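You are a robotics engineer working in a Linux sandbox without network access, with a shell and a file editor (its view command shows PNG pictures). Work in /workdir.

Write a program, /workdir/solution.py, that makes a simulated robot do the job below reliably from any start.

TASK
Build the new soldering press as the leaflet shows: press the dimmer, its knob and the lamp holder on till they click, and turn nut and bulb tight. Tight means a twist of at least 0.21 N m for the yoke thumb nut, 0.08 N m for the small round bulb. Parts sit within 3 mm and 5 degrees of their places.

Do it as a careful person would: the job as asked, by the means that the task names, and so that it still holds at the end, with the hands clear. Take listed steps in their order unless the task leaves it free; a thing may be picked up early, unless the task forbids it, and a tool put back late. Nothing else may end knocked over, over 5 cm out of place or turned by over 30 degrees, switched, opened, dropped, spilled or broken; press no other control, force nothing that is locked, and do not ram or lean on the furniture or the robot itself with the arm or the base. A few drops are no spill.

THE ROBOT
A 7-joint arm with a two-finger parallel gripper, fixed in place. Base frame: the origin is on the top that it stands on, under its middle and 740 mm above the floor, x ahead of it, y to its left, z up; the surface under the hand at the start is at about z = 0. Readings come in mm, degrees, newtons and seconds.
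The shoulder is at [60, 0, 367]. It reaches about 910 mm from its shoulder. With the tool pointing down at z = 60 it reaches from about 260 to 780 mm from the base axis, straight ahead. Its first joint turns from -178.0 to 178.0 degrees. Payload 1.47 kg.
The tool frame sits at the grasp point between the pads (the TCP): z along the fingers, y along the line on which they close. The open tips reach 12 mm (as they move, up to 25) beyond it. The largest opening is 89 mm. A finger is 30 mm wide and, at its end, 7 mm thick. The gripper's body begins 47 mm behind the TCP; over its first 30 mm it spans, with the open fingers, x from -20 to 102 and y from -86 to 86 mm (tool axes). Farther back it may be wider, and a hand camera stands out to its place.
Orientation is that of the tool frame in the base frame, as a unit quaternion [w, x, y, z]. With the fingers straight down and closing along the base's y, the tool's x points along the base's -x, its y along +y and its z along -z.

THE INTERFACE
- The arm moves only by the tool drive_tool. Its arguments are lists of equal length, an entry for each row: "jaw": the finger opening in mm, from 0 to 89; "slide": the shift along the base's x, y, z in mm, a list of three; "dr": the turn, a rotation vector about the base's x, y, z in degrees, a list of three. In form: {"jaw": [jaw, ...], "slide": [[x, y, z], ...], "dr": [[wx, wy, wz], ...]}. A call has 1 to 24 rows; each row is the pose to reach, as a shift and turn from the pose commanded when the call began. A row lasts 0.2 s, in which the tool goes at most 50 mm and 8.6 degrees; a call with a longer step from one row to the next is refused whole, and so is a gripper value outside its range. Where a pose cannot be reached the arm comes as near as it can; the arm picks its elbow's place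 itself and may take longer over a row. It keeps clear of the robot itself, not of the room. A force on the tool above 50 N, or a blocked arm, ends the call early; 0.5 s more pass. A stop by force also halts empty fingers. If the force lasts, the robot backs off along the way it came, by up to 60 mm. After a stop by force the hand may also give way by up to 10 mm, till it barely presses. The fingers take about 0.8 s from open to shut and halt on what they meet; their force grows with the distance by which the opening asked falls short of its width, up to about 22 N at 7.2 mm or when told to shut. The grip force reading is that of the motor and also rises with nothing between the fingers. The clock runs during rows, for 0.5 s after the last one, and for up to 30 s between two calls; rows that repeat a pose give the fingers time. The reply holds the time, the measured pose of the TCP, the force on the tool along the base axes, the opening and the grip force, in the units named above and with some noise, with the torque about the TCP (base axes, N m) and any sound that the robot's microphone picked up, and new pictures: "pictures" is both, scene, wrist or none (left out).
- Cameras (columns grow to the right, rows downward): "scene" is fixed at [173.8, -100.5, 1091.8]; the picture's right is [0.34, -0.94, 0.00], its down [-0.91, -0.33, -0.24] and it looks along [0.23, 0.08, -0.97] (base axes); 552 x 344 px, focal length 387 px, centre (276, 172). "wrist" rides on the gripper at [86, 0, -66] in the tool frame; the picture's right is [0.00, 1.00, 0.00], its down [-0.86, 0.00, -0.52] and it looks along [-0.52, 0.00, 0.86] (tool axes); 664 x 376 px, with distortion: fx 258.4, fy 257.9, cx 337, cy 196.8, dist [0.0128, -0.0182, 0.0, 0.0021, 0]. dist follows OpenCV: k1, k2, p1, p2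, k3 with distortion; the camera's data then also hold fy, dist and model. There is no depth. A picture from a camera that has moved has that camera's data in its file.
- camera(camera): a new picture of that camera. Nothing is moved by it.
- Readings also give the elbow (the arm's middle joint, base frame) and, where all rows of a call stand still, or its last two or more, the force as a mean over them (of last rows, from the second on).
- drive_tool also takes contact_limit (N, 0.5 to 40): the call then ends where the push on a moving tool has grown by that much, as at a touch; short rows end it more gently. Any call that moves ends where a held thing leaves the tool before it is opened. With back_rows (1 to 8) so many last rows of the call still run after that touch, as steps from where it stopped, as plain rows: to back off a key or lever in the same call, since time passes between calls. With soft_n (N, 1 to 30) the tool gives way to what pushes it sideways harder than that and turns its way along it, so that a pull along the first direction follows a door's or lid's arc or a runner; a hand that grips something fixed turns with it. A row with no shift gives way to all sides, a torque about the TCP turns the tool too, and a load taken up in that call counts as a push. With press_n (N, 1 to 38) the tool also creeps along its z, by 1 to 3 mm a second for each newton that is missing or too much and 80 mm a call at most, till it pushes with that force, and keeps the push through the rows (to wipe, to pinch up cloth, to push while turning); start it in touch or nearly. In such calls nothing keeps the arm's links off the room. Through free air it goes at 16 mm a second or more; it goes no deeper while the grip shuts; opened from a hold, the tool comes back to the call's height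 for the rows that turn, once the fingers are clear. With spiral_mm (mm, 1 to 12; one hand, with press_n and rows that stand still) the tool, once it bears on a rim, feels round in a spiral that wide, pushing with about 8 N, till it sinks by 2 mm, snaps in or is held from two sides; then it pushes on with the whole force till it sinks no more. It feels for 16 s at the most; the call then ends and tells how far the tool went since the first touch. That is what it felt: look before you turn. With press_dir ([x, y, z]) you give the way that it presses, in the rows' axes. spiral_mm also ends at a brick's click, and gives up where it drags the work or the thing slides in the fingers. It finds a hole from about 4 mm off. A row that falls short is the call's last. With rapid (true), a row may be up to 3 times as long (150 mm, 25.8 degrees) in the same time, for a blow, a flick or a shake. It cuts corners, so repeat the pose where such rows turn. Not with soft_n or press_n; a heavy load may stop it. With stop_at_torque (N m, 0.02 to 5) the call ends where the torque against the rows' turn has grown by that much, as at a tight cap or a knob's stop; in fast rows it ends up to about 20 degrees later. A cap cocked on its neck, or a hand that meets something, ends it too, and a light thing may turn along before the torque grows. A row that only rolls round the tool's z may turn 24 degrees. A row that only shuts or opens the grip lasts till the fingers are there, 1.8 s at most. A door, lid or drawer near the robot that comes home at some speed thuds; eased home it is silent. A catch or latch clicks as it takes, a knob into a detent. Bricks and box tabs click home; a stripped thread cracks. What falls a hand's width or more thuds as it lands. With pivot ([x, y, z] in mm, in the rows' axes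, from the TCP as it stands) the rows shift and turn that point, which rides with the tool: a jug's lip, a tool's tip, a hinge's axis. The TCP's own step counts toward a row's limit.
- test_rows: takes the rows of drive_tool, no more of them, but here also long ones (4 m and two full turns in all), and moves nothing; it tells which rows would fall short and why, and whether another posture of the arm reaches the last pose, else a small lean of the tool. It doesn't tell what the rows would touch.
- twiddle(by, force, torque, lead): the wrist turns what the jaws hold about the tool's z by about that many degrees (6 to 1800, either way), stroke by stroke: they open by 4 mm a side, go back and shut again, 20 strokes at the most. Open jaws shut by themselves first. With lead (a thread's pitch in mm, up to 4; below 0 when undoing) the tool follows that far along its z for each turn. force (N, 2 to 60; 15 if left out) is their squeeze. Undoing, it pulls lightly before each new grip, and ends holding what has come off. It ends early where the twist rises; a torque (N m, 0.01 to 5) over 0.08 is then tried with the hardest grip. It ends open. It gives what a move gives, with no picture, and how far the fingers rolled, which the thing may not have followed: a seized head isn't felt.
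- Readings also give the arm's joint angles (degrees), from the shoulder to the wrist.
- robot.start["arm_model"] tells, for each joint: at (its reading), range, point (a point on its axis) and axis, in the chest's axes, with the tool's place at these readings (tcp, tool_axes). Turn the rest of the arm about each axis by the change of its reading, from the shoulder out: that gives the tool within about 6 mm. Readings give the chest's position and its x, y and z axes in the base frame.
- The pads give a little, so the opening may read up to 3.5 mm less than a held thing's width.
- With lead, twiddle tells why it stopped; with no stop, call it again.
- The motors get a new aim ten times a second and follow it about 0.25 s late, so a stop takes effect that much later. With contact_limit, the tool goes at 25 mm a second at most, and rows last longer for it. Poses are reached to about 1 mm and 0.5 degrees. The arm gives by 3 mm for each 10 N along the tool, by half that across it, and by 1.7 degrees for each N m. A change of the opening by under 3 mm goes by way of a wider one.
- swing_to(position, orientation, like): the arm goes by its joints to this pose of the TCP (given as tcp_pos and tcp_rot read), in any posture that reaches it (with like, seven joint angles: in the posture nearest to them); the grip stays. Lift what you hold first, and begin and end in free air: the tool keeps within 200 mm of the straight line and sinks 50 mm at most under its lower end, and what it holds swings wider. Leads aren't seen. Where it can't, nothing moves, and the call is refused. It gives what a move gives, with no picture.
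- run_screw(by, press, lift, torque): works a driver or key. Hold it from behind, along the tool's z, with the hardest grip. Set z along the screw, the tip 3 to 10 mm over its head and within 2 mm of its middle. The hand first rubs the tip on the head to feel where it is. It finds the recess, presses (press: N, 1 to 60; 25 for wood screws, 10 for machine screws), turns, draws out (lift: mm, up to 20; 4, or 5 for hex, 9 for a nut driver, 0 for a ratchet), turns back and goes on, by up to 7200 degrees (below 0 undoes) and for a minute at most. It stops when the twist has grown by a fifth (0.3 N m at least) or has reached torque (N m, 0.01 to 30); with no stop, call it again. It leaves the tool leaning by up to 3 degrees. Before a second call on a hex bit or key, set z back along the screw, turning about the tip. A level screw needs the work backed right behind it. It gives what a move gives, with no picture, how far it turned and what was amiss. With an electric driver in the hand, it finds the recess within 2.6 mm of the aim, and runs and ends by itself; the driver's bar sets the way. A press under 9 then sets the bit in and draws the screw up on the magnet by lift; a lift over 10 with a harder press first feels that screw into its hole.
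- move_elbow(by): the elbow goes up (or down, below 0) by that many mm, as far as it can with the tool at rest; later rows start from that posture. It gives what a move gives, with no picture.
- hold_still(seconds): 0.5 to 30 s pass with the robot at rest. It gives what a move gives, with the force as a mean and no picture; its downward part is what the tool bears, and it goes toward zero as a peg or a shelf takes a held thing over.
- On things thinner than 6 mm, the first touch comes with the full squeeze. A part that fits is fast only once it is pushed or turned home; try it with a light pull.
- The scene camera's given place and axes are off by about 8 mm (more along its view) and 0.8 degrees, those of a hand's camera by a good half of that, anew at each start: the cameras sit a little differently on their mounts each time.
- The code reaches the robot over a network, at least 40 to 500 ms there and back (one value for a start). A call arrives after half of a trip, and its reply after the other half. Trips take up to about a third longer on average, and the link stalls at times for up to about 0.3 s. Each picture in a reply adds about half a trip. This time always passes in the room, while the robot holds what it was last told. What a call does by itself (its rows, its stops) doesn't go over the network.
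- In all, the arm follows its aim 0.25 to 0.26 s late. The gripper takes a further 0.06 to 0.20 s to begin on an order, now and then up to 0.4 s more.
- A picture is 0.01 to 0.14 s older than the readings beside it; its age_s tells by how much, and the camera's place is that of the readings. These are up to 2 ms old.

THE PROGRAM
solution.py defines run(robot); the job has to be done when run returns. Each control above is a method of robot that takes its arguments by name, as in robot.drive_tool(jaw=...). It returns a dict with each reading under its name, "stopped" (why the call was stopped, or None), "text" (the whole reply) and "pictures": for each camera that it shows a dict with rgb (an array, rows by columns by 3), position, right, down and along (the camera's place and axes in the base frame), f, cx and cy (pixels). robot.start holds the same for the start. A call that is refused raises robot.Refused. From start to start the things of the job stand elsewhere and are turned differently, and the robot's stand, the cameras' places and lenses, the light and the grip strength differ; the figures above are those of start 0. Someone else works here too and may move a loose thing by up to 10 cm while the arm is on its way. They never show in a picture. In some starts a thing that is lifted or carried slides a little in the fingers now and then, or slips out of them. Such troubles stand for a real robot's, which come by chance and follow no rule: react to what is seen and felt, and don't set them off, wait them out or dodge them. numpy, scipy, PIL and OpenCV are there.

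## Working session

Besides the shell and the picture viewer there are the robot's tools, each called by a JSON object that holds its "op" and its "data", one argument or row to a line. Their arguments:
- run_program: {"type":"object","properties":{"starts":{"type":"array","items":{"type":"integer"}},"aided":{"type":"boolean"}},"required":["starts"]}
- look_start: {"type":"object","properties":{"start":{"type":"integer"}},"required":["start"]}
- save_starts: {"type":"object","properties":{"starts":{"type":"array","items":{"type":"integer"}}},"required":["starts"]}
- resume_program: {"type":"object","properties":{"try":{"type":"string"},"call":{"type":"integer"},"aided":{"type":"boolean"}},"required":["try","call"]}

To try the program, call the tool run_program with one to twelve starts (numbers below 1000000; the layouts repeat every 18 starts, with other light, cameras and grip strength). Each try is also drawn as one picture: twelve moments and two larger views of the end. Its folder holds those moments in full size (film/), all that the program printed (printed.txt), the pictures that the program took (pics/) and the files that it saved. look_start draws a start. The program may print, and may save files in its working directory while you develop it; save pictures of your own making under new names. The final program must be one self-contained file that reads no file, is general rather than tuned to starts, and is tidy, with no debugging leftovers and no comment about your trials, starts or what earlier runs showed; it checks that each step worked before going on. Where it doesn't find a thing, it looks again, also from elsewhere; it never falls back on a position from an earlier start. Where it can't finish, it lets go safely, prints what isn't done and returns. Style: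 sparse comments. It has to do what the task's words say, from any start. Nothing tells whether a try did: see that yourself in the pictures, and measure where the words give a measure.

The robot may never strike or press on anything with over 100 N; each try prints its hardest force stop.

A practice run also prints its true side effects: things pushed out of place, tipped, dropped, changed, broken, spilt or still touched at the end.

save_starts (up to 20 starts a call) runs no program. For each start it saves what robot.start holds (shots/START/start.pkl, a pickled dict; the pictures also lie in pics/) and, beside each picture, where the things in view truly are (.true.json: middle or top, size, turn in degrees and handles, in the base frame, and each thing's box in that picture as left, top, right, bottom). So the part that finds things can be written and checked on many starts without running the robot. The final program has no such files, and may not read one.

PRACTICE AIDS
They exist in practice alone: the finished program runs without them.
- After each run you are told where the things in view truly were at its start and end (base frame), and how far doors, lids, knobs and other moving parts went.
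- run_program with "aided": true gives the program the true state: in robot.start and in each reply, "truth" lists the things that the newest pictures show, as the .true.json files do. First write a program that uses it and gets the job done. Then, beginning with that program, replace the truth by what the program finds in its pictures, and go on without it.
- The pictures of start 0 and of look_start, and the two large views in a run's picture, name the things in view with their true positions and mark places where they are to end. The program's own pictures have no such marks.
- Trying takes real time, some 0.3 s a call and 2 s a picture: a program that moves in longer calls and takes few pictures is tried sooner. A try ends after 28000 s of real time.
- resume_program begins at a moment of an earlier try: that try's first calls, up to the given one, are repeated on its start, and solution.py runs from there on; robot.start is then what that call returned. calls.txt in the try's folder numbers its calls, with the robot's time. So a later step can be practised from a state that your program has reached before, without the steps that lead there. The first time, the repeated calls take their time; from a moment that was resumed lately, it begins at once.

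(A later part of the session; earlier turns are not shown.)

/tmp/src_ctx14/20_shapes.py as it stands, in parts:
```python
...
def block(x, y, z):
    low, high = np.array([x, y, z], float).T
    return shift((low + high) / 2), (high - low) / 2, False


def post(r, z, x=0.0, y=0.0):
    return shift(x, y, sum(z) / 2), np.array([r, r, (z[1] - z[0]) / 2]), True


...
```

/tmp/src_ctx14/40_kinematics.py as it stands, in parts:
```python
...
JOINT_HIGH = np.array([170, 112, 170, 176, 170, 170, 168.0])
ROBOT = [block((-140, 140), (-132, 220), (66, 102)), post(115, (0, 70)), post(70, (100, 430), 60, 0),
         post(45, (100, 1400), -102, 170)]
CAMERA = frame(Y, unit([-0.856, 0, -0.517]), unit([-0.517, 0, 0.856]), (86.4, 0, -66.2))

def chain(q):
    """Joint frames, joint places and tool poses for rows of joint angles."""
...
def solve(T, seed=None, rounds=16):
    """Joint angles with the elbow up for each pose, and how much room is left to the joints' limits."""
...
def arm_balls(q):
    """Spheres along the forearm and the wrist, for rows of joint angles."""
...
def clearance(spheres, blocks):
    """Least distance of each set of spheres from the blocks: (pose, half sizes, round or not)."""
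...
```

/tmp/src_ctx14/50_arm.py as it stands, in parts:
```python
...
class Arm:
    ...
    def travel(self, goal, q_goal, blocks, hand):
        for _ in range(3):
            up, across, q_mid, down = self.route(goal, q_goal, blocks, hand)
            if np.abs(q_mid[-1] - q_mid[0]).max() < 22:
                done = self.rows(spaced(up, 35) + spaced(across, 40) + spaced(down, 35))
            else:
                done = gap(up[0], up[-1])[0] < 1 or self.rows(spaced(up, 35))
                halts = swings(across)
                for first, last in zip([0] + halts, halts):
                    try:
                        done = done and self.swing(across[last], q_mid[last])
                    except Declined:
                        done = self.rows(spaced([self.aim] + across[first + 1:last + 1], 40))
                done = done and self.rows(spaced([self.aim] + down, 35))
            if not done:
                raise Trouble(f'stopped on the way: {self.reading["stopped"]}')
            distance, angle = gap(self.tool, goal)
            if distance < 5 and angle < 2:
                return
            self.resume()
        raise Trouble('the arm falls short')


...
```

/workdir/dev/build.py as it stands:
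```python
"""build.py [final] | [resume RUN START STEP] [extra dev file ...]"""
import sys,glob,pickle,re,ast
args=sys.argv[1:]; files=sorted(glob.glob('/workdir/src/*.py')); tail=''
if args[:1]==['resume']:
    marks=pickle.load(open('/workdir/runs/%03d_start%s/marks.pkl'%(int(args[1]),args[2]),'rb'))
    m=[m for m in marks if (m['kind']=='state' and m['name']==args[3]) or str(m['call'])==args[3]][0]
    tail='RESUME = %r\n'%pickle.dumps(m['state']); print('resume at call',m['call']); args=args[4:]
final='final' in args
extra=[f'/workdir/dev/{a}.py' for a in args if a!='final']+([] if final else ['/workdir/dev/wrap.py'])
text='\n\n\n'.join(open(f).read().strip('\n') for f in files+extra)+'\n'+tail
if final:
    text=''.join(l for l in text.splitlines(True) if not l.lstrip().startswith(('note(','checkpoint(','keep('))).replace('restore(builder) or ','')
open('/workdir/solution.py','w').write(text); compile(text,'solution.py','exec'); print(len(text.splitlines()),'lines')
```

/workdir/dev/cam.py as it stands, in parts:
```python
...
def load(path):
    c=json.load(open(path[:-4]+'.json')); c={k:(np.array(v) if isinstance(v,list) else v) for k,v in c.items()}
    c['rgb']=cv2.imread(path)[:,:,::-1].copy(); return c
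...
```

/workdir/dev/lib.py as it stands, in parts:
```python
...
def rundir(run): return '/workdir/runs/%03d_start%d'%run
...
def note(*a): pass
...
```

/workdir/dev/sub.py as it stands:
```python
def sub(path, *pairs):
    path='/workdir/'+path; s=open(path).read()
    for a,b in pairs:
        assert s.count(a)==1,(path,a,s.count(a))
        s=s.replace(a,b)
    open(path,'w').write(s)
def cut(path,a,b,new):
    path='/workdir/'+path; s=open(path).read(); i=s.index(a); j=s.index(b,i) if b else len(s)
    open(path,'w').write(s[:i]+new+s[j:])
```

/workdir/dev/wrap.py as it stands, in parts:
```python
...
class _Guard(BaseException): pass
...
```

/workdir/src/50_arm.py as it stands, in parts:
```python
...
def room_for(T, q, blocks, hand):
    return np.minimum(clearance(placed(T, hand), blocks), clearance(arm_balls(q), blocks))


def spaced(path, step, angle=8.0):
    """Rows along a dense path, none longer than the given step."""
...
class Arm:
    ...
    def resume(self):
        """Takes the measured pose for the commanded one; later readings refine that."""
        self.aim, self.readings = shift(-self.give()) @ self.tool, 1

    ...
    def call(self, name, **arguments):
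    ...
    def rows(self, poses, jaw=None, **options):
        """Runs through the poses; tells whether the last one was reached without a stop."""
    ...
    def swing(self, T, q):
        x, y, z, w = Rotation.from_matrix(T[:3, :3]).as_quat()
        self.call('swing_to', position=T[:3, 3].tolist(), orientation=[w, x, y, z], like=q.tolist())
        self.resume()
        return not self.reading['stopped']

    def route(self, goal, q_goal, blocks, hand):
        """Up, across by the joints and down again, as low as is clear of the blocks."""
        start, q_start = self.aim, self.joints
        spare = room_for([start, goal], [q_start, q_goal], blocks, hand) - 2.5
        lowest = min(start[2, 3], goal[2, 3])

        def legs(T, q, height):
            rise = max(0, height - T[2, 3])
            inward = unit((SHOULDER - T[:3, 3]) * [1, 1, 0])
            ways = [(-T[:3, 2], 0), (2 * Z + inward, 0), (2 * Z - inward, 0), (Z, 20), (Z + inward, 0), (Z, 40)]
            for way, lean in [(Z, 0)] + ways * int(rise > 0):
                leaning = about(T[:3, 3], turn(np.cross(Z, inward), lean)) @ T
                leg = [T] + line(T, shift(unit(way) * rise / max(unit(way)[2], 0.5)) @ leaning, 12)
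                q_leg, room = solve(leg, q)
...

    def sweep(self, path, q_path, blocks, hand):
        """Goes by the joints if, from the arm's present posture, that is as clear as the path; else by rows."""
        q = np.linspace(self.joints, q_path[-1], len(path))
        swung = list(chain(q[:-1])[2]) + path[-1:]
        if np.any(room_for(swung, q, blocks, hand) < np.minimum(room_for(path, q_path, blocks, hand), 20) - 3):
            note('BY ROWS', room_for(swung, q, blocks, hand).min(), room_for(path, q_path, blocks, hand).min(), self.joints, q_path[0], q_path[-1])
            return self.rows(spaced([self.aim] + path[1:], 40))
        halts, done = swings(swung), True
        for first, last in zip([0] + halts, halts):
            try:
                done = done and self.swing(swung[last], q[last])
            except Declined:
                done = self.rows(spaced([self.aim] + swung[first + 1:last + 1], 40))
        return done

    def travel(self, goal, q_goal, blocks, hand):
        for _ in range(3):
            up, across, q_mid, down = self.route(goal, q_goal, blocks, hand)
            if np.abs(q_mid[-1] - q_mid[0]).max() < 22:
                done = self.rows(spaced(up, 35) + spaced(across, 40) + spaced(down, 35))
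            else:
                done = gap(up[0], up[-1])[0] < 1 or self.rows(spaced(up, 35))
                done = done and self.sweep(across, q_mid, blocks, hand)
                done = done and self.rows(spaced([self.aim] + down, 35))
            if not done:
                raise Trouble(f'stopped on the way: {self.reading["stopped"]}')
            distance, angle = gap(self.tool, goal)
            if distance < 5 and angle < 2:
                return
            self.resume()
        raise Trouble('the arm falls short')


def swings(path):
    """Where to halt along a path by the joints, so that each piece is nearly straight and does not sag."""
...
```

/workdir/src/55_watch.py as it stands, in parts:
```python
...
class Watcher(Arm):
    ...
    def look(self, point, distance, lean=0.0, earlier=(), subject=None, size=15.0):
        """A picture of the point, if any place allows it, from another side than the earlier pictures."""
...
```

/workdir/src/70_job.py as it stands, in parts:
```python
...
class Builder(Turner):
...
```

```bash
cd /workdir; cp -r src /tmp/src_045; python - <<'E'
exec(open('/workdir/dev/sub.py').read())
sub('src/40_kinematics.py',
('''ROBOT = [block((-140, 140), (-132, 220), (66, 102)), post(115, (0, 70)), post(70, (100, 430), 60, 0),
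         post(45, (100, 1400), -102, 170)]
''','''MAST = post(45, (100, 1400), -102, 170)
ROBOT = [block((-140, 140), (-132, 220), (66, 102)), post(115, (0, 70)), post(70, (100, 430), 60, 0), MAST]
'''))
cut('src/50_arm.py','    def sweep(self','    def travel(self','''    def sweep(self, path, q_path, blocks, hand):
        """Swings along the path if, from the arm's present posture, that is as clear as planned; else goes by rows.

        The arm keeps off its own mast by itself.
        """
        q, blocks = np.linspace(self.joints, q_path[-1], len(path)), [b for b in blocks if b is not MAST]
        if np.all(room_for(chain(q)[2], q, blocks, hand) > np.minimum(room_for(path, q_path, blocks, hand), 20) - 3):
            with suppress(Declined):
                return self.swing(path[-1], q_path[-1])
        note('BY ROWS', room_for(chain(q)[2], q, blocks, hand).min(), room_for(path, q_path, blocks, hand).min(), self.joints, q_path[0], q_path[-1])
        return self.rows(spaced([self.aim] + path[1:], 40))

''')
sub('src/50_arm.py',
('''                done = done and self.sweep(across, q_mid, blocks, hand)
''','''                halts = swings(across)
                for first, last in zip([0] + halts, halts):
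                    done = done and self.sweep(across[first:last + 1], q_mid[first:last + 1], blocks, hand)
'''),
('''        start, q_start = self.aim, self.joints
''','''        start, q_start = self.aim, self.joints
        if clearance(arm_balls(solve(start, q_start)[0]), [MAST])[0] < 20:
            q_start = solve(start)[0][0]
'''))
log=__import__('pickle').load(open('/workdir/runs/045_start140/log.pkl','rb'))
calls=[(n,kw) for n,kw,r in log[1:8] if n!='camera']
open('/workdir/dev/stuck.py','w').write('''_CALLS = %r
_survey = Builder.survey
def _odd(self):
    for n, kw in _CALLS: self.call(n, **kw)
    self.resume(); note('ODD', self.joints)
    views = []
    for lean in (0, 20): views += self.look(np.array([480., -150, 0]), 450, lean, views); note('LOOK', len(views), self.joints, self.force)
    _survey(self)
    raise _Guard('DONE')
Builder.survey = _odd
''' % calls)
E
sed -n '/def route/,/def legs/p' src/50_arm.py
cat > /tmp/t6.py <<'E'
exec(open('/workdir/dev/lib.py').read())
# how near do the planned start postures come to the mast in ordinary runs?
for k in [(45,s) for s in (134,135,136,137,138,139,141,142,143,144,145)]+[(38,s) for s in (101,105,106,107,108,109,110,111,112,113,114,115)]:
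    log=pickle.load(open(rundir(k)+'/log.pkl','rb'))
    R=[(i,r) for i,(n,kw,r) in enumerate(log) if isinstance(r,dict) and 'joint angles' in r]
    q=np.array([r['joint angles'] for i,r in R]); T=chain(q)[2]
    real=clearance(arm_balls(q),[MAST]); pulled=clearance(arm_balls(solve(T,q)[0]),[MAST]); can=clearance(arm_balls(solve(T)[0]),[MAST])
    print(k,k[1]%18,'real %.0f'%real.min(),[(R[j][0],int(real[j]),int(pulled[j]),int(can[j])) for j in np.flatnonzero(pulled<20)][:6])
E
timeout 200 python /tmp/t6.py; python dev/build.py stuck
```

```text
    def route(self, goal, q_goal, blocks, hand):
        """Up, across by the joints and down again, as low as is clear of the blocks."""
        start, q_start = self.aim, self.joints
        if clearance(arm_balls(solve(start, q_start)[0]), [MAST])[0] < 20:
            q_start = solve(start)[0][0]
        spare = room_for([start, goal], [q_start, q_goal], blocks, hand) - 2.5
        lowest = min(start[2, 3], goal[2, 3])

        def legs(T, q, height):
(45, 134) 8 real 16 [(448, 19, 19, 19), (729, 16, 16, 16)]
(45, 135) 9 real 57 []
(45, 136) 10 real 11 [(916, 10, 11, 60)]
(45, 137) 11 real 18 [(869, 18, 19, 18), (870, 17, 18, 17), (872, 17, 18, 17)]
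(45, 138) 12 real 56 []
(45, 139) 13 real 22 []
(45, 141) 15 real 26 []
(45, 142) 16 real -31 [(194, -31, 16, 26)]
(45, 143) 17 real 12 [(5, 12, 19, 20)]
(45, 144) 0 real -36 []
(45, 145) 1 real 20 [(68, 19, 19, 20)]
(38, 101) 11 real 14 [(1359, 14, 14, 13)]
(38, 105) 15 real 19 [(697, 19, 18, 20), (698, 19, 18, 21)]
(38, 106) 16 real 28 []
(38, 107) 17 real 46 []
(38, 108) 0 real 34 []
(38, 109) 1 real 22 []
(38, 110) 2 real 50 []
(38, 111) 3 real 58 []
(38, 112) 4 real 20 [(372, 19, 19, 19), (501, 20, 19, 19)]
(38, 113) 5 real 34 []
(38, 114) 6 real 19 []
(38, 115) 7 real -68 []
2400 lines
```

{"op": "run_program", "data": {
  "starts": [140]
}}

```text
start 140: the program ran to its end; ended at 84 s after 46 calls; force stops 0; side effects: none; picture: runs/046_start140/film.png
truly, at the start (base frame, mm): pegged anvil middle [533.0, -467.0, 19.0], turned -73.0 degrees; plug nest middle [598.0, -293.0, 6.0], turned -1.0 degrees; guide rod middle [343.0, 91.0, 103.0], turned -61.0 degrees; nylon spacer middle [234.0, 30.0, 43.0], turned -61.0 degrees; return spring middle [286.0, 59.0, 50.0], turned -61.0 degrees; guide rod middle [370.0, 42.0, 103.0], turned -61.0 degrees; nylon spacer middle [261.0, -19.0, 43.0], turned -61.0 degrees; return spring middle [314.0, 10.0, 50.0], turned -61.0 degrees; pine carriage middle [528.0, 16.0, 17.0], turned -45.0 degrees; top yoke middle [614.0, -90.0, 6.0], turned -34.0 degrees; heat guard middle [649.0, -352.0, 16.0], turned -110.0 degrees; press iron middle [422.0, 103.0, 138.0], turned -61.0 degrees; yoke thumb nut middle [608.0, -423.0, 8.0], turned -99.0 degrees; dimmer unit middle [349.0, -293.0, 16.0], turned -3.0 degrees; heat knob middle [684.0, -171.0, 9.0], turned -45.0 degrees; plug-in lamp holder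 middle [583.0, -516.0, 18.0], turned 50.0 degrees
truly, at the end (base frame, mm): pegged anvil middle [533.0, -467.0, 19.0], turned -73.0 degrees; plug nest middle [598.0, -293.0, 6.0], turned -1.0 degrees; guide rod middle [343.0, 91.0, 103.0], turned -61.0 degrees; nylon spacer middle [234.0, 30.0, 43.0], turned -61.0 degrees; return spring middle [286.0, 59.0, 50.0], turned -61.0 degrees; guide rod middle [370.0, 42.0, 103.0], turned -61.0 degrees; nylon spacer middle [261.0, -19.0, 43.0], turned -61.0 degrees; return spring middle [314.0, 10.0, 50.0], turned -61.0 degrees; pine carriage middle [528.0, 16.0, 17.0], turned -45.0 degrees; top yoke middle [614.0, -90.0, 6.0], turned -34.0 degrees; heat guard middle [649.0, -352.0, 16.0], turned -110.0 degrees; press iron middle [422.0, 103.0, 138.0], turned -61.0 degrees; yoke thumb nut middle [608.0, -423.0, 8.0], turned -99.0 degrees; dimmer unit middle [349.0, -293.0, 16.0], turned -3.0 degrees; heat knob middle [684.0, -171.0, 9.0], turned -45.0 degrees; plug-in lamp holder middle [583.0, -516.0, 18.0], turned 50.0 degrees
wall 69 cpu 26 calls 47
~~~~~~^^
  File "solution.py", line 2326, in _odd
    raise _Guard('DONE')
<run_path>._Guard: DONE
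```

```bash
cd /workdir; grep -v "found" runs/046_start140/notes.txt | cut -c1-200 | head -12; grep found runs/046_start140/notes.txt | tail -11 | cut -c1-80; python - <<'E'
exec(open('/workdir/dev/lib.py').read())
log=pickle.load(open(rundir((46,140))+'/log.pkl','rb'))
for i,(n,kw,r) in enumerate(log[:20]):
    print(i,n,(r[:200] if isinstance(r,str) else (r.get('t'),r.get('tcp_pos'),r.get('joint angles'),r.get('stopped'))))
E
python dev/build.py final; cp solution.py /tmp/final_047.py; awk 'length>120{print FILENAME": "FNR}' solution.py; grep -nE "note\(|checkpoint|keep\(|restore|pickle|open\(" solution.py; diff /tmp/final_039.py solution.py
```

```text
6/13s ODD [-66.5 -90.4 42.1 162.3 29.9 84.3 14.5]
10/19s LOOK 1 [-19.3 -33.2 -0.3 156.0 -0.4 26.1 0.4] [-0.4 -0.6 -0.1]
13/22s LOOK 2 [-2.4 2.1 3.7 118.4 -28.8 54.1 34.3] [0.3 -1.2 0.4]
Traceback (most recent call last):
  File "solution.py", line 2395, in run
    try: _run(L)
         ~~~~^^^
  File "solution.py", line 2309, in run
    restore(builder) or builder.survey()
                        ~~~~~~~~~~~~~~^^
  File "solution.py", line 2326, in _odd
    raise _Guard('DONE')
35/48s found guard 0.99 [648.9 -351.7 -0.2] [10.0]
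35/48s found anvil 1.02 [532.7 -466.9 0.2] [10.0]
35/48s found nest 1.02 [597.6 -293.3 0.3] [10.0]
35/48s found dimmer 1.08 [348.7 -293.3 0.1] [10.0]
35/48s found knob 1.14 [684.6 -171.4 0.1] [10.0]
35/48s found holder 0.93 [566.9 -502.3 17.9] [0.1]
35/48s found bulb 1.20 [536.3 -324.8 0.2] [10.0]
35/48s found carriage 1.19 [548.0 35.9 -0.1] [10.0]
35/48s found yoke 1.22 [601.3 -110.1 -0.0] [10.0]
35/48s found nut 0.99 [608.2 -423.5 0.3] [10.0]
35/48s found guard 0.99 [648.9 -351.7 -0.2] [10.0]
0 start (0.0, [457.4, -72.4, 337.6], [-98.7, -53.3, 66.4, 124.8, 47.5, 85.5, 130.2], None)
1 drive_tool (1.3, [457.0, -72.0, 418.2], [-99.7, -49.8, 59.8, 113.9, 41.5, 95.1, 132.7], None)
2 drive_tool (5.8, [446.8, -122.9, 349.2], [-63.7, -44.6, 51.5, 148.7, 21.2, 38.7, 27.9], None)
3 drive_tool (6.7, [446.0, -123.3, 348.6], [-63.5, -44.7, 51.4, 148.9, 21.3, 38.6, 27.9], None)
4 drive_tool (8.8, [516.0, -144.6, 496.9], [-77.5, -34.0, 52.6, 116.6, 12.1, 58.0, 28.5], None)
5 drive_tool (11.6, [247.7, -30.1, 497.3], [-71.5, -80.7, 28.7, 131.3, 17.8, 104.9, 17.0], None)
6 drive_tool (13.3, [247.4, -101.3, 336.4], [-66.5, -90.4, 42.1, 162.3, 29.9, 84.3, 14.5], None)
7 drive_tool (14.8, [247.9, -84.2, 378.2], [-68.1, -89.4, 37.0, 155.2, 25.5, 89.9, 14.9], None)
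8 swing_to (17.8, [442.2, -136.8, 375.9], [-19.3, -35.2, -0.4, 152.5, -0.4, 31.8, 0.1], None)
9 drive_tool (18.7, [442.3, -135.6, 348.3], [-19.3, -33.2, -0.3, 156.0, -0.4, 26.1, 0.4], None)
10 camera (None, None, None, None)
11 swing_to (20.8, [568.1, -63.0, 328.0], [-2.4, 2.2, 3.7, 118.4, -28.9, 54.2, 34.5], None)
12 drive_tool (21.8, [567.9, -63.1, 329.1], [-2.4, 2.1, 3.7, 118.4, -28.8, 54.1, 34.3], None)
13 camera (None, None, None, None)
14 drive_tool (23.6, [567.6, -62.7, 419.7], [-1.9, -1.5, 4.1, 108.0, -24.4, 66.7, 27.6], None)
15 swing_to (25.8, [430.6, -142.2, 349.0], [-20.9, -35.4, -0.1, 157.2, 0.3, 27.3, -0.6], None)
16 drive_tool (26.6, [430.9, -141.1, 347.7], [-21.3, -35.6, 0.6, 157.9, 0.0, 26.2, 0.5], None)
17 camera (None, None, None, None)
18 swing_to (29.3, [309.3, -79.1, 322.3], [-7.2, -47.4, 4.3, 158.1, -16.9, 67.5, 37.2], None)
19 drive_tool (30.2, [309.1, -78.7, 320.8], [-7.4, -46.7, 5.1, 157.9, -17.0, 67.7, 38.0], None)
2290 lines
512,513c512,513
< ROBOT = [block((-140, 140), (-132, 220), (66, 102)), post(115, (0, 70)), post(70, (100, 430), 60, 0),
<          post(45, (100, 1400), -102, 170)]
---
> MAST = post(45, (100, 1400), -102, 170)
> ROBOT = [block((-140, 140), (-132, 220), (66, 102)), post(115, (0, 70)), post(70, (100, 430), 60, 0), MAST]
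1079a1080,1081
>         if clearance(arm_balls(solve(start, q_start)[0]), [MAST])[0] < 20:
>             q_start = solve(start)[0][0]
1111a1114,1124
>     def sweep(self, path, q_path, blocks, hand):
>         """Swings along the path if, from the arm's present posture, that is as clear as planned; else goes by rows.
> 
>         The arm keeps off its own mast by itself.
>         """
>         q, blocks = np.linspace(self.joints, q_path[-1], len(path)), [b for b in blocks if b is not MAST]
>         if np.all(room_for(chain(q)[2], q, blocks, hand) > np.minimum(room_for(path, q_path, blocks, hand), 20) - 3):
>             with suppress(Declined):
>                 return self.swing(path[-1], q_path[-1])
>         return self.rows(spaced([self.aim] + path[1:], 40))
> 
1121,1124c1134
<                     try:
<                         done = done and self.swing(across[last], q_mid[last])
<                     except Declined:
<                         done = self.rows(spaced([self.aim] + across[first + 1:last + 1], 40))
---
>                     done = done and self.sweep(across[first:last + 1], q_mid[first:last + 1], blocks, hand)
1331c1341,1343
<         self.find_parts([part for part in self.parts.values() if part.local is None], views)
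---
>         self.find_parts(views)
>         if any(part.local is None for part in self.parts.values()):
>             self.find_parts(self.overview(24))
1406c1418,1420
<     def find_parts(self, parts, views):
---
>     def find_parts(self, views):
>         """Looks for the missing loose parts, as they are laid out. Those found first keep the others from mix-ups."""
>         parts = [part for part in self.parts.values() if part.local is None and part.name not in STAND_PLACES]
1411c1425
<             best = max((self.judge(part, T, views) for T in some), key=lambda f: f.score)
---
>             best = max((self.judge(part, T, views, (4, 4, 0.3, 1, 1, 8)) for T in some), key=lambda f: f.score)
1467c1481,1485
<             for T in list(self.leads(part, views, middle, half, part.least + doubt - 0.05))[:3]:
---
>             leads = list(self.leads(part, views, middle, half, part.least + doubt - 0.05))[:3]
>             if lean is not None and (part.lost_at is None or not doubt):
>                 self.find_parts(views)
>                 leads += [part.local] * (part.local is not None)
>             for T in leads:
1703c1721
<         """Brings the open fingers round the part, after a last look at it."""
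---
>         """Brings the open fingers round the part, after a last look, which alone does not tell how far off it is."""
1711c1729,1730
<         part.pose = T = part.levelled(both.pose) if T[2, 2] > 0.995 else both.pose
---
>         if views:
>             part.pose = T = part.levelled(both.pose) if T[2, 2] > 0.995 else both.pose
2142,2143c2161,2163
<         aside, above, askew = (4.5, 13, 10) if step.thread and not screwed else (2.8, 2.8, 4.5)
<         fine = np.hypot(x, y) < aside and -2.8 < height < above and angle < askew
---
>         doubt = 2.8 if step.parent == 'base' else 3.6  # the errors of two fits add up
>         aside, above, askew = (4.5, 13, 10) if step.thread and not screwed else (doubt + 0.7, doubt, 4.5)
>         fine = np.hypot(x, y) < aside and -doubt < height < above and angle < askew
2145c2165
<             part.put(part.levelled(T), self.things[step.parent])
---
>             part.put(part.levelled(shift(-height * Z) @ T if step.click else T), self.things[step.parent])
```

{"op": "run_program", "data": {
  "starts": [146,147,148,149,150,151,152,153,154,155,156,158]
}}

```text
start 146: the program ran to its end; ended at 1485 s after 961 calls; force stops 0; side effects: none; picture: runs/047_start146/film.png
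truly, at the start (base frame, mm): pegged anvil middle [397.0, -322.0, 19.0], turned -158.0 degrees; plug nest middle [612.0, -61.0, 6.0], turned -101.0 degrees; guide rod middle [313.0, 201.0, 103.0], turned -54.0 degrees; nylon spacer middle [211.0, 128.0, 43.0], turned -54.0 degrees; return spring middle [260.0, 163.0, 50.0], turned -54.0 degrees; guide rod middle [346.0, 156.0, 103.0], turned -54.0 degrees; nylon spacer middle [244.0, 83.0, 43.0], turned -54.0 degrees; return spring middle [293.0, 118.0, 50.0], turned -54.0 degrees; pine carriage middle [492.0, 127.0, 17.0], turned -154.0 degrees; top yoke middle [276.0, -161.0, 6.0], turned 137.0 degrees; heat guard middle [619.0, -145.0, 16.0], turned 142.0 degrees; press iron middle [390.0, 222.0, 138.0], turned -54.0 degrees; yoke thumb nut middle [613.0, -269.0, 8.0], turned -81.0 degrees; dimmer unit middle [638.0, 22.0, 16.0], turned 120.0 degrees; heat knob middle [827.0, -36.0, 9.0], turned -44.0 degrees; plug-in lamp holder middle [855.0, -90.0, 18.0], turned -153.0 degrees
truly, at the end (base frame, mm): pegged anvil middle [410.0, -78.0, 39.0], turned 135.0 degrees; plug nest middle [410.0, -78.0, 56.0], turned -44.0 degrees; guide rod middle [414.0, -14.0, 119.0], turned 16.0 degrees; return spring middle [414.0, -15.0, 102.0], turned -15.0 degrees; guide rod middle [473.0, -74.0, 119.0], turned -61.0 degrees; nylon spacer middle [473.0, -74.0, 69.0], turned -90.0 degrees; return spring middle [473.0, -74.0, 102.0], turned -90.0 degrees; pine carriage middle [423.0, -63.0, 139.0], turned -46.0 degrees; top yoke middle [460.0, -27.0, 206.0], turned -47.0 degrees; heat guard middle [408.0, -78.0, 151.0], turned 52.0 degrees; press iron middle [408.0, -78.0, 175.0], turned -136.0 degrees; yoke thumb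 nut middle [475.0, -13.0, 220.0], turned -58.0 degrees; dimmer unit middle [354.0, -21.0, 36.0], turned -45.0 degrees; heat knob middle [346.0, -29.0, 49.0], turned 16.0 degrees; plug-in lamp holder middle [468.0, -136.0, 43.0], turned 34.0 degrees; small round bulb middle [468.0, -136.0, 80.0], turned -65.0 degrees
carriage: the carriage is no longer there
The press is built.

start 147: the program ran to its end; ended at 1725 s after 899 calls; force stops 0; side effects: none; picture: runs/047_start147/film.png
truly, at the start (base frame, mm): pegged anvil middle [584.0, -294.0, 19.0], turned -29.0 degrees; plug nest middle [523.0, -407.0, 6.0], turned -47.0 degrees; guide rod middle [351.0, 120.0, 103.0], turned -45.0 degrees; nylon spacer middle [262.0, 32.0, 43.0], turned -45.0 degrees; return spring middle [305.0, 74.0, 50.0], turned -45.0 degrees; guide rod middle [390.0, 81.0, 103.0], turned -45.0 degrees; nylon spacer middle [302.0, -8.0, 43.0], turned -45.0 degrees; return spring middle [344.0, 35.0, 50.0], turned -45.0 degrees; pine carriage middle [545.0, 29.0, 17.0], turned -44.0 degrees; top yoke middle [698.0, -124.0, 6.0], turned -37.0 degrees; heat guard middle [447.0, -244.0, 16.0], turned -179.0 degrees; press iron middle [423.0, 154.0, 138.0], turned -45.0 degrees; yoke thumb nut middle [635.0, -18.0, 8.0], turned -128.0 degrees; dimmer unit middle [631.0, -259.0, 16.0], turned 47.0 degrees; heat knob middle [660.0, -211.0, 9.0], turned -35.0 degrees; plug-in lamp holder middle [552.0, -357.0, 18.0], turned -42.0 degrees
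truly, at the end (base frame, mm): pegged anvil middle [480.0, -149.0, 39.0], turned -45.0 degrees; plug nest middle [480.0, -149.0, 56.0], turned -45.0 degrees; guide rod middle [484.0, -85.0, 119.0], turned 14.0 degrees; return spring middle [484.0, -85.0, 102.0], turned -135.0 degrees; guide rod middle [543.0, -145.0, 119.0], turned -61.0 degrees; nylon spacer middle [544.0, -145.0, 69.0], turned -75.0 degrees; return spring middle [544.0, -145.0, 102.0], turned -135.0 degrees; pine carriage middle [494.0, -134.0, 138.0], turned 134.0 degrees; top yoke middle [530.0, -98.0, 206.0], turned -47.0 degrees; heat guard middle [479.0, -148.0, 151.0], turned -151.0 degrees; press iron middle [479.0, -148.0, 175.0], turned -151.0 degrees; yoke thumb nut middle [546.0, -83.0, 220.0], turned 104.0 degrees; dimmer unit middle [425.0, -91.0, 36.0], turned -45.0 degrees; heat knob middle [417.0, -99.0, 49.0], turned 144.0 degrees; plug-in lamp holder middle [538.0, -207.0, 43.0], turned -49.0 degrees; small round bulb middle [538.0, -207.0, 80.0], turned 85.0 degrees
carriage: the carriage slipped out of the fingers
The press is built.

start 148: the program ran to its end; ended at 1726 s after 1033 calls; force stops 0; side effects: none; picture: runs/047_start148/film.png
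truly, at the start (base frame, mm): pegged anvil middle [53.0, -653.0, 19.0], turned -169.0 degrees; plug nest middle [256.0, -552.0, 6.0], turned -149.0 degrees; guide rod middle [330.0, -104.0, 103.0], turned -83.0 degrees; nylon spacer middle [206.0, -120.0, 43.0], turned -83.0 degrees; return spring middle [266.0, -112.0, 50.0], turned -83.0 degrees; guide rod middle [338.0, -159.0, 103.0], turned -83.0 degrees; nylon spacer middle [214.0, -175.0, 43.0], turned -83.0 degrees; return spring middle [273.0, -168.0, 50.0], turned -83.0 degrees; pine carriage middle [389.0, -320.0, 17.0], turned -139.0 degrees; top yoke middle [20.0, -396.0, 6.0], turned 0.0 degrees; heat guard middle [192.0, -675.0, 16.0], turned 174.0 degrees; press iron middle [408.0, -122.0, 138.0], turned -83.0 degrees; yoke thumb nut middle [345.0, -462.0, 8.0], turned -19.0 degrees; dimmer unit middle [174.0, -567.0, 16.0], turned -49.0 degrees; heat knob middle [365.0, -515.0, 9.0], turned -62.0 degrees; plug-in lamp holder middle [110.0, -481.0, 21.0], turned -91.0 degrees
truly, at the end (base frame, mm): pegged anvil middle [184.0, -395.0, 39.0], turned 90.0 degrees; plug nest middle [184.0, -394.0, 56.0], turned -90.0 degrees; guide rod middle [232.0, -353.0, 119.0], turned -45.0 degrees; guide rod middle [231.0, -437.0, 119.0], turned -117.0 degrees; nylon spacer middle [232.0, -437.0, 69.0], turned -90.0 degrees; return spring middle [231.0, -437.0, 102.0], turned -149.0 degrees; pine carriage middle [204.0, -394.0, 138.0], turned -91.0 degrees; top yoke middle [255.0, -395.0, 206.0], turned -92.0 degrees; heat guard middle [183.0, -395.0, 151.0], turned -38.0 degrees; press iron middle [182.0, -395.0, 175.0], turned -136.0 degrees; yoke thumb nut middle [277.0, -395.0, 220.0], turned -10.0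 degrees; dimmer unit middle [186.0, -315.0, 36.0], turned -90.0 degrees; heat knob middle [175.0, -315.0, 49.0], turned -79.0 degrees; plug-in lamp holder middle [184.0, -477.0, 43.0], turned 179.0 degrees; small round bulb middle [184.0, -477.0, 80.0], turned 78.0 degrees; new press base middle [220.0, -395.0, 115.0], turned -90.0 degrees
The press is built.

start 149: the program ran to its end; ended at 1447 s after 847 calls; force stops 0; side effects: none; picture: runs/047_start149/film.png
truly, at the start (base frame, mm): pegged anvil middle [424.0, -354.0, 19.0], turned -21.0 degrees; plug nest middle [498.0, -405.0, 6.0], turned -51.0 degrees; guide rod middle [350.0, 76.0, 103.0], turned -51.0 degrees; nylon spacer middle [253.0, -2.0, 43.0], turned -51.0 degrees; return spring middle [299.0, 35.0, 50.0], turned -51.0 degrees; guide rod middle [385.0, 32.0, 103.0], turned -51.0 degrees; nylon spacer middle [288.0, -46.0, 43.0], turned -51.0 degrees; return spring middle [334.0, -8.0, 50.0], turned -51.0 degrees; pine carriage middle [533.0, -6.0, 17.0], turned -41.0 degrees; top yoke middle [618.0, -111.0, 6.0], turned -43.0 degrees; heat guard middle [649.0, -372.0, 16.0], turned -114.0 degrees; press iron middle [426.0, 101.0, 138.0], turned -51.0 degrees; yoke thumb nut middle [845.0, -33.0, 8.0], turned 114.0 degrees; dimmer unit middle [582.0, -301.0, 16.0], turned -34.0 degrees; heat knob middle [550.0, -443.0, 9.0], turned -76.0 degrees; plug-in lamp holder middle [708.0, -211.0, 21.0], turned 35.0 degrees
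truly, at the end (base frame, mm): pegged anvil middle [444.0, -185.0, 39.0], turned -45.0 degrees; plug nest middle [444.0, -184.0, 56.0], turned -45.0 degrees; guide rod middle [449.0, -120.0, 119.0], turned -2.0 degrees; nylon spacer middle [449.0, -120.0, 69.0], turned -150.0 degrees; return spring middle [449.0, -121.0, 102.0], turned -134.0 degrees; guide rod middle [507.0, -180.0, 119.0], turned -15.0 degrees; nylon spacer middle [508.0, -181.0, 69.0], turned -75.0 degrees; return spring middle [508.0, -181.0, 102.0], turned -58.0 degrees; pine carriage middle [458.0, -170.0, 138.0], turned -46.0 degrees; top yoke middle [494.0, -133.0, 206.0], turned -47.0 degrees; heat guard middle [444.0, -185.0, 151.0], turned 29.0 degrees; press iron middle [443.0, -185.0, 175.0], turned -136.0 degrees; yoke thumb nut middle [511.0, -119.0, 220.0], turned -56.0 degrees; dimmer unit middle [390.0, -126.0, 36.0], turned -45.0 degrees; heat knob middle [382.0, -134.0, 49.0], turned -33.0 degrees; plug-in lamp holder middle [502.0, -243.0, 43.0], turned 124.0 degrees
The press is built.

start 150: the program ran to its end; ended at 1376 s after 848 calls; force stops 0; side effects: none; picture: runs/047_start150/film.png
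truly, at the start (base frame, mm): pegged anvil middle [55.0, -341.0, 19.0], turned 35.0 degrees; plug nest middle [231.0, -196.0, 6.0], turned 175.0 degrees; guide rod middle [338.0, -57.0, 103.0], turned -84.0 degrees; nylon spacer middle [214.0, -70.0, 43.0], turned -84.0 degrees; return spring middle [274.0, -64.0, 50.0], turned -84.0 degrees; guide rod middle [344.0, -113.0, 103.0], turned -84.0 degrees; nylon spacer middle [220.0, -126.0, 43.0], turned -84.0 degrees; return spring middle [279.0, -120.0, 50.0], turned -84.0 degrees; pine carriage middle [393.0, -265.0, 17.0], turned -107.0 degrees; top yoke middle [382.0, -472.0, 6.0], turned -169.0 degrees; heat guard middle [182.0, -500.0, 16.0], turned -67.0 degrees; press iron middle [416.0, -77.0, 138.0], turned -84.0 degrees; yoke thumb nut middle [71.0, -517.0, 8.0], turned -26.0 degrees; dimmer unit middle [23.0, -616.0, 16.0], turned -56.0 degrees; heat knob middle [497.0, -660.0, 9.0], turned 173.0 degrees; plug-in lamp holder middle [269.0, -643.0, 18.0], turned -7.0 degrees
truly, at the end (base frame, mm): pegged anvil middle [184.0, -345.0, 39.0], turned 90.0 degrees; plug nest middle [184.0, -346.0, 56.0], turned 90.0 degrees; guide rod middle [233.0, -303.0, 119.0], turned -45.0 degrees; nylon spacer middle [233.0, -303.0, 69.0], turned 164.0 degrees; guide rod middle [232.0, -387.0, 119.0], turned -57.0 degrees; nylon spacer middle [232.0, -387.0, 69.0], turned -75.0 degrees; return spring middle [233.0, -387.0, 102.0], turned -149.0 degrees; pine carriage middle [205.0, -344.0, 139.0], turned -91.0 degrees; top yoke middle [256.0, -345.0, 206.0], turned -93.0 degrees; heat guard middle [185.0, -344.0, 151.0], turned -163.0 degrees; press iron middle [186.0, -344.0, 175.0], turned -61.0 degrees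; yoke thumb nut middle [277.0, -345.0, 220.0], turned -50.0 degrees; dimmer unit middle [186.0, -265.0, 36.0], turned -90.0 degrees; heat knob middle [175.0, -265.0, 49.0], turned -82.0 degrees; plug-in lamp holder middle [184.0, -427.0, 43.0], turned -64.0 degrees; small round bulb middle [184.0, -427.0, 80.0], turned 37.0 degrees
The press is built.

start 151: the program ran to its end; ended at 1716 s after 1008 calls; force stops 0; side effects: none; picture: runs/047_start151/film.png
truly, at the start (base frame, mm): pegged anvil middle [599.0, 78.0, 19.0], turned 145.0 degrees; plug nest middle [294.0, 167.0, 6.0], turned -110.0 degrees; guide rod middle [713.0, 379.0, 103.0], turned -141.0 degrees; nylon spacer middle [635.0, 477.0, 43.0], turned -141.0 degrees; return spring middle [673.0, 430.0, 50.0], turned -141.0 degrees; guide rod middle [670.0, 344.0, 103.0], turned -141.0 degrees; nylon spacer middle [591.0, 442.0, 43.0], turned -141.0 degrees; return spring middle [629.0, 395.0, 50.0], turned -141.0 degrees; pine carriage middle [666.0, 156.0, 17.0], turned -139.0 degrees; top yoke middle [372.0, 338.0, 6.0], turned 23.0 degrees; heat guard middle [209.0, 188.0, 16.0], turned 102.0 degrees; press iron middle [738.0, 303.0, 138.0], turned -141.0 degrees; yoke thumb nut middle [341.0, 75.0, 8.0], turned -148.0 degrees; dimmer unit middle [453.0, 11.0, 16.0], turned -100.0 degrees; heat knob middle [544.0, -18.0, 9.0], turned -79.0 degrees; plug-in lamp holder middle [526.0, 49.0, 21.0], turned 131.0 degrees
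truly, at the end (base frame, mm): pegged anvil middle [488.0, 227.0, 39.0], turned 45.0 degrees; plug nest middle [488.0, 226.0, 56.0], turned -135.0 degrees; guide rod middle [551.0, 223.0, 119.0], turned 137.0 degrees; nylon spacer middle [551.0, 222.0, 69.0], turned 120.0 degrees; return spring middle [551.0, 222.0, 102.0], turned 105.0 degrees; guide rod middle [491.0, 164.0, 119.0], turned 162.0 degrees; nylon spacer middle [492.0, 163.0, 69.0], turned -30.0 degrees; return spring middle [491.0, 163.0, 102.0], turned -104.0 degrees; pine carriage middle [502.0, 213.0, 138.0], turned -135.0 degrees; top yoke middle [538.0, 178.0, 206.0], turned -136.0 degrees; heat guard middle [487.0, 229.0, 151.0], turned 160.0 degrees; press iron middle [487.0, 229.0, 175.0], turned 150.0 degrees; yoke thumb nut middle [553.0, 161.0, 220.0], turned 143.0 degrees; dimmer unit middle [545.0, 282.0, 36.0], turned -135.0 degrees; heat knob middle [537.0, 290.0, 49.0], turned 145.0 degrees; plug-in lamp holder middle [429.0, 169.0, 43.0], turned 133.0 degrees
The press is built.

start 152: the program ran to its end; ended at 1348 s after 874 calls; force stops 0; side effects: none; picture: runs/047_start152/film.png
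truly, at the start (base frame, mm): pegged anvil middle [58.0, 343.0, 19.0], turned -24.0 degrees; plug nest middle [137.0, 430.0, 6.0], turned -57.0 degrees; guide rod middle [381.0, 634.0, 103.0], turned -99.0 degrees; nylon spacer middle [258.0, 654.0, 43.0], turned -99.0 degrees; return spring middle [317.0, 644.0, 50.0], turned -99.0 degrees; guide rod middle [372.0, 579.0, 103.0], turned -99.0 degrees; nylon spacer middle [249.0, 598.0, 43.0], turned -99.0 degrees; return spring middle [308.0, 589.0, 50.0], turned -99.0 degrees; pine carriage middle [462.0, 443.0, 17.0], turned -86.0 degrees; top yoke middle [419.0, 306.0, 6.0], turned -100.0 degrees; heat guard middle [132.0, 260.0, 16.0], turned 3.0 degrees; press iron middle [451.0, 595.0, 138.0], turned -99.0 degrees; yoke thumb nut middle [349.0, 190.0, 8.0], turned -38.0 degrees; dimmer unit middle [480.0, 193.0, 16.0], turned -139.0 degrees; heat knob middle [168.0, 162.0, 9.0], turned 93.0 degrees; plug-in lamp holder middle [433.0, 28.0, 21.0], turned -161.0 degrees
truly, at the end (base frame, mm): pegged anvil middle [234.0, 354.0, 39.0], turned 90.0 degrees; plug nest middle [233.0, 354.0, 56.0], turned -90.0 degrees; guide rod middle [283.0, 398.0, 119.0], turned 116.0 degrees; nylon spacer middle [282.0, 397.0, 69.0], turned -148.0 degrees; return spring middle [282.0, 398.0, 102.0], turned -135.0 degrees; guide rod middle [282.0, 314.0, 119.0], turned -60.0 degrees; pine carriage middle [254.0, 356.0, 138.0], turned -91.0 degrees; top yoke middle [306.0, 356.0, 206.0], turned -92.0 degrees; heat guard middle [233.0, 357.0, 151.0], turned 105.0 degrees; press iron middle [233.0, 357.0, 175.0], turned 27.0 degrees; yoke thumb nut middle [327.0, 355.0, 220.0], turned 164.0 degrees; dimmer unit middle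 [236.0, 435.0, 36.0], turned -90.0 degrees; heat knob middle [225.0, 435.0, 49.0], turned -165.0 degrees; plug-in lamp holder middle [234.0, 273.0, 43.0], turned -116.0 degrees; small round bulb middle [234.0, 273.0, 80.0], turned 139.0 degrees; new press base middle [270.0, 355.0, 115.0], turned -90.0 degrees
The press is built.

start 153: the program ran to its end; ended at 2007 s after 1286 calls; force stops 0; side effects: none; picture: runs/047_start153/film.png
truly, at the start (base frame, mm): pegged anvil middle [772.0, -105.0, 19.0], turned -35.0 degrees; plug nest middle [696.0, -200.0, 6.0], turned -27.0 degrees; guide rod middle [373.0, 149.0, 103.0], turned -41.0 degrees; nylon spacer middle [292.0, 55.0, 43.0], turned -41.0 degrees; return spring middle [331.0, 100.0, 50.0], turned -41.0 degrees; guide rod middle [416.0, 113.0, 103.0], turned -41.0 degrees; nylon spacer middle [334.0, 18.0, 43.0], turned -41.0 degrees; return spring middle [373.0, 64.0, 50.0], turned -41.0 degrees; pine carriage middle [575.0, 80.0, 17.0], turned -48.0 degrees; top yoke middle [659.0, -75.0, 6.0], turned 128.0 degrees; heat guard middle [534.0, -448.0, 16.0], turned 151.0 degrees; press iron middle [443.0, 188.0, 138.0], turned -41.0 degrees; yoke thumb nut middle [619.0, -253.0, 8.0], turned 119.0 degrees; dimmer unit middle [406.0, -270.0, 16.0], turned -57.0 degrees; heat knob middle [688.0, 11.0, 9.0], turned -76.0 degrees; plug-in lamp holder middle [582.0, -16.0, 18.0], turned 80.0 degrees
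truly, at the end (base frame, mm): pegged anvil middle [480.0, -149.0, 39.0], turned -46.0 degrees; plug nest middle [480.0, -149.0, 56.0], turned -46.0 degrees; guide rod middle [484.0, -85.0, 119.0], turned 14.0 degrees; nylon spacer middle [485.0, -85.0, 69.0], turned -146.0 degrees; return spring middle [485.0, -85.0, 102.0], turned -134.0 degrees; guide rod middle [543.0, -145.0, 119.0], turned -60.0 degrees; nylon spacer middle [544.0, -145.0, 69.0], turned -120.0 degrees; return spring middle [543.0, -145.0, 102.0], turned -135.0 degrees; pine carriage middle [494.0, -134.0, 138.0], turned -46.0 degrees; top yoke middle [530.0, -97.0, 206.0], turned -47.0 degrees; heat guard middle [479.0, -149.0, 151.0], turned 29.0 degrees; press iron middle [479.0, -149.0, 175.0], turned -131.0 degrees; yoke thumb nut middle [546.0, -83.0, 220.0], turned -130.0 degrees; dimmer unit middle [425.0, -91.0, 36.0], turned -45.0 degrees; heat knob middle [417.0, -99.0, 49.0], turned -122.0 degrees; plug-in lamp holder middle [538.0, -207.0, 43.0], turned 59.0 degrees
holder: the holder does not go in
iron: the iron slipped out of the fingers
The press is built.

start 154: the program ran to its end; ended at 1920 s after 986 calls; force stops 0; side effects: none; picture: runs/047_start154/film.png
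truly, at the start (base frame, mm): pegged anvil middle [169.0, -227.0, 19.0], turned 75.0 degrees; plug nest middle [390.0, -131.0, 6.0], turned -87.0 degrees; guide rod middle [742.0, -331.0, 103.0], turned -172.0 degrees; nylon spacer middle [725.0, -207.0, 43.0], turned -172.0 degrees; return spring middle [733.0, -266.0, 50.0], turned -172.0 degrees; guide rod middle [686.0, -338.0, 103.0], turned -172.0 degrees; nylon spacer middle [669.0, -214.0, 43.0], turned -172.0 degrees; return spring middle [677.0, -274.0, 50.0], turned -172.0 degrees; pine carriage middle [549.0, -440.0, 17.0], turned -178.0 degrees; top yoke middle [402.0, -445.0, 6.0], turned 175.0 degrees; heat guard middle [152.0, -271.0, 16.0], turned -123.0 degrees; press iron middle [724.0, -409.0, 138.0], turned -172.0 degrees; yoke thumb nut middle [302.0, -471.0, 8.0], turned -150.0 degrees; dimmer unit middle [267.0, -265.0, 16.0], turned 166.0 degrees; heat knob middle [306.0, -165.0, 9.0], turned 148.0 degrees; plug-in lamp holder middle [370.0, -368.0, 18.0], turned 0.0 degrees
truly, at the end (base frame, mm): pegged anvil middle [455.0, -234.0, 39.0], turned -180.0 degrees; plug nest middle [456.0, -234.0, 56.0], turned 0.0 degrees; guide rod middle [497.0, -283.0, 119.0], turned 104.0 degrees; nylon spacer middle [497.0, -282.0, 69.0], turned 165.0 degrees; guide rod middle [413.0, -281.0, 119.0], turned 136.0 degrees; nylon spacer middle [413.0, -282.0, 69.0], turned -60.0 degrees; return spring middle [413.0, -281.0, 102.0], turned -120.0 degrees; pine carriage middle [456.0, -254.0, 138.0], turned 179.0 degrees; top yoke middle [455.0, -305.0, 206.0], turned 177.0 degrees; heat guard middle [456.0, -234.0, 151.0], turned 91.0 degrees; press iron middle [456.0, -234.0, 175.0], turned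 -46.0 degrees; yoke thumb nut middle [455.0, -327.0, 220.0], turned 145.0 degrees; dimmer unit middle [535.0, -236.0, 36.0], turned -180.0 degrees; heat knob middle [535.0, -225.0, 49.0], turned 40.0 degrees; plug-in lamp holder middle [373.0, -234.0, 43.0], turned 111.0 degrees; small round bulb middle [373.0, -234.0, 80.0], turned -113.0 degrees
nest: the nest is not between the fingers
The press is built.

start 155: the program ran to its end; ended at 1515 s after 824 calls; force stops 0; side effects: none; picture: runs/047_start155/film.png
truly, at the start (base frame, mm): pegged anvil middle [442.0, 15.0, 19.0], turned -165.0 degrees; plug nest middle [181.0, 209.0, 6.0], turned -171.0 degrees; guide rod middle [701.0, 396.0, 103.0], turned -139.0 degrees; nylon spacer middle [619.0, 490.0, 43.0], turned -139.0 degrees; return spring middle [658.0, 445.0, 50.0], turned -139.0 degrees; guide rod middle [658.0, 359.0, 103.0], turned -139.0 degrees; nylon spacer middle [576.0, 453.0, 43.0], turned -139.0 degrees; return spring middle [616.0, 408.0, 50.0], turned -139.0 degrees; pine carriage middle [663.0, 161.0, 17.0], turned -134.0 degrees; top yoke middle [571.0, 36.0, 6.0], turned -175.0 degrees; heat guard middle [337.0, 89.0, 16.0], turned -128.0 degrees; press iron middle [729.0, 321.0, 138.0], turned -139.0 degrees; yoke thumb nut middle [366.0, 282.0, 8.0], turned -78.0 degrees; dimmer unit middle [413.0, 345.0, 16.0], turned 0.0 degrees; heat knob middle [409.0, 55.0, 9.0], turned -138.0 degrees; plug-in lamp holder middle [517.0, 1.0, 18.0], turned 7.0 degrees
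truly, at the end (base frame, mm): pegged anvil middle [488.0, 227.0, 39.0], turned -135.0 degrees; plug nest middle [488.0, 227.0, 56.0], turned -136.0 degrees; guide rod middle [552.0, 222.0, 119.0], turned 137.0 degrees; nylon spacer middle [551.0, 223.0, 69.0], turned -165.0 degrees; return spring middle [551.0, 222.0, 102.0], turned 150.0 degrees; guide rod middle [491.0, 164.0, 119.0], turned -105.0 degrees; nylon spacer middle [492.0, 164.0, 69.0], turned -30.0 degrees; return spring middle [491.0, 163.0, 102.0], turned 121.0 degrees; pine carriage middle [502.0, 214.0, 138.0], turned -136.0 degrees; top yoke middle [538.0, 176.0, 206.0], turned -138.0 degrees; heat guard middle [489.0, 229.0, 151.0], turned -174.0 degrees; press iron middle [489.0, 229.0, 175.0], turned -31.0 degrees; yoke thumb nut middle [553.0, 161.0, 220.0], turned 32.0 degrees; dimmer unit middle [545.0, 282.0, 36.0], turned -135.0 degrees; heat knob middle [538.0, 290.0, 49.0], turned -48.0 degrees; plug-in lamp holder middle [429.0, 169.0, 43.0], turned 65.0 degrees
The press is built.

start 156: the program ran to its end; ended at 1406 s after 879 calls; force stops 0; side effects: none; picture: runs/047_start156/film.png
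truly, at the start (base frame, mm): pegged anvil middle [277.0, -183.0, 19.0], turned 61.0 degrees; plug nest middle [509.0, 103.0, 6.0], turned -14.0 degrees; guide rod middle [338.0, 152.0, 103.0], turned -36.0 degrees; nylon spacer middle [265.0, 50.0, 43.0], turned -36.0 degrees; return spring middle [300.0, 99.0, 50.0], turned -36.0 degrees; guide rod middle [384.0, 119.0, 103.0], turned -36.0 degrees; nylon spacer middle [311.0, 17.0, 43.0], turned -36.0 degrees; return spring middle [346.0, 66.0, 50.0], turned -36.0 degrees; pine carriage middle [609.0, 6.0, 17.0], turned 160.0 degrees; top yoke middle [440.0, -260.0, 6.0], turned 127.0 degrees; heat guard middle [677.0, -70.0, 16.0], turned 131.0 degrees; press iron middle [405.0, 196.0, 138.0], turned -36.0 degrees; yoke thumb nut middle [377.0, -177.0, 8.0], turned 147.0 degrees; dimmer unit middle [495.0, -377.0, 16.0], turned -116.0 degrees; heat knob middle [583.0, -245.0, 9.0], turned 30.0 degrees; plug-in lamp holder middle [634.0, -146.0, 21.0], turned -28.0 degrees
truly, at the end (base frame, mm): pegged anvil middle [445.0, -114.0, 39.0], turned -45.0 degrees; plug nest middle [446.0, -114.0, 56.0], turned -44.0 degrees; guide rod middle [508.0, -109.0, 119.0], turned -35.0 degrees; nylon spacer middle [508.0, -109.0, 69.0], turned -89.0 degrees; return spring middle [508.0, -109.0, 102.0], turned -149.0 degrees; pine carriage middle [458.0, -98.0, 138.0], turned -46.0 degrees; top yoke middle [495.0, -62.0, 206.0], turned -47.0 degrees; heat guard middle [443.0, -113.0, 151.0], turned -111.0 degrees; press iron middle [443.0, -113.0, 175.0], turned -58.0 degrees; yoke thumb nut middle [511.0, -48.0, 220.0], turned 78.0 degrees; dimmer unit middle [390.0, -56.0, 36.0], turned -45.0 degrees; heat knob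 middle [382.0, -64.0, 49.0], turned 31.0 degrees; plug-in lamp holder middle [503.0, -172.0, 43.0], turned -90.0 degrees; small round bulb middle [503.0, -172.0, 80.0], turned 150.0 degrees; new press base middle [470.0, -88.0, 115.0], turned -45.0 degrees
carriage: the carriage is no longer there
The press is built.

start 158: the program ran to its end; ended at 1422 s after 882 calls; force stops 0; side effects: none; picture: runs/047_start158/film.png
truly, at the start (base frame, mm): pegged anvil middle [533.0, -467.0, 19.0], turned -73.0 degrees; plug nest middle [598.0, -293.0, 6.0], turned -1.0 degrees; guide rod middle [343.0, 91.0, 103.0], turned -61.0 degrees; nylon spacer middle [234.0, 30.0, 43.0], turned -61.0 degrees; return spring middle [286.0, 59.0, 50.0], turned -61.0 degrees; guide rod middle [370.0, 42.0, 103.0], turned -61.0 degrees; nylon spacer middle [261.0, -19.0, 43.0], turned -61.0 degrees; return spring middle [314.0, 10.0, 50.0], turned -61.0 degrees; pine carriage middle [528.0, 16.0, 17.0], turned -45.0 degrees; top yoke middle [614.0, -90.0, 6.0], turned -34.0 degrees; heat guard middle [649.0, -352.0, 16.0], turned -110.0 degrees; press iron middle [422.0, 103.0, 138.0], turned -61.0 degrees; yoke thumb nut middle [608.0, -423.0, 8.0], turned -99.0 degrees; dimmer unit middle [349.0, -293.0, 16.0], turned -3.0 degrees; heat knob middle [684.0, -171.0, 9.0], turned -45.0 degrees; plug-in lamp holder middle [583.0, -516.0, 18.0], turned 50.0 degrees
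truly, at the end (base frame, mm): pegged anvil middle [444.0, -185.0, 39.0], turned 135.0 degrees; plug nest middle [444.0, -185.0, 56.0], turned -45.0 degrees; guide rod middle [450.0, -120.0, 119.0], turned -2.0 degrees; nylon spacer middle [449.0, -121.0, 69.0], turned 135.0 degrees; return spring middle [449.0, -120.0, 102.0], turned 131.0 degrees; guide rod middle [508.0, -180.0, 119.0], turned -169.0 degrees; nylon spacer middle [509.0, -180.0, 69.0], turned -90.0 degrees; return spring middle [508.0, -180.0, 102.0], turned 139.0 degrees; pine carriage middle [459.0, -169.0, 139.0], turned -46.0 degrees; top yoke middle [496.0, -133.0, 206.0], turned -47.0 degrees; heat guard middle [444.0, -182.0, 151.0], turned 68.0 degrees; press iron middle [444.0, -182.0, 175.0], turned 14.0 degrees; yoke thumb nut middle [511.0, -119.0, 220.0], turned -141.0 degrees; dimmer unit middle [390.0, -126.0, 36.0], turned -45.0 degrees; heat knob middle [382.0, -134.0, 49.0], turned 123.0 degrees; plug-in lamp holder middle [503.0, -242.0, 43.0], turned -138.0 degrees
The press is built.
```

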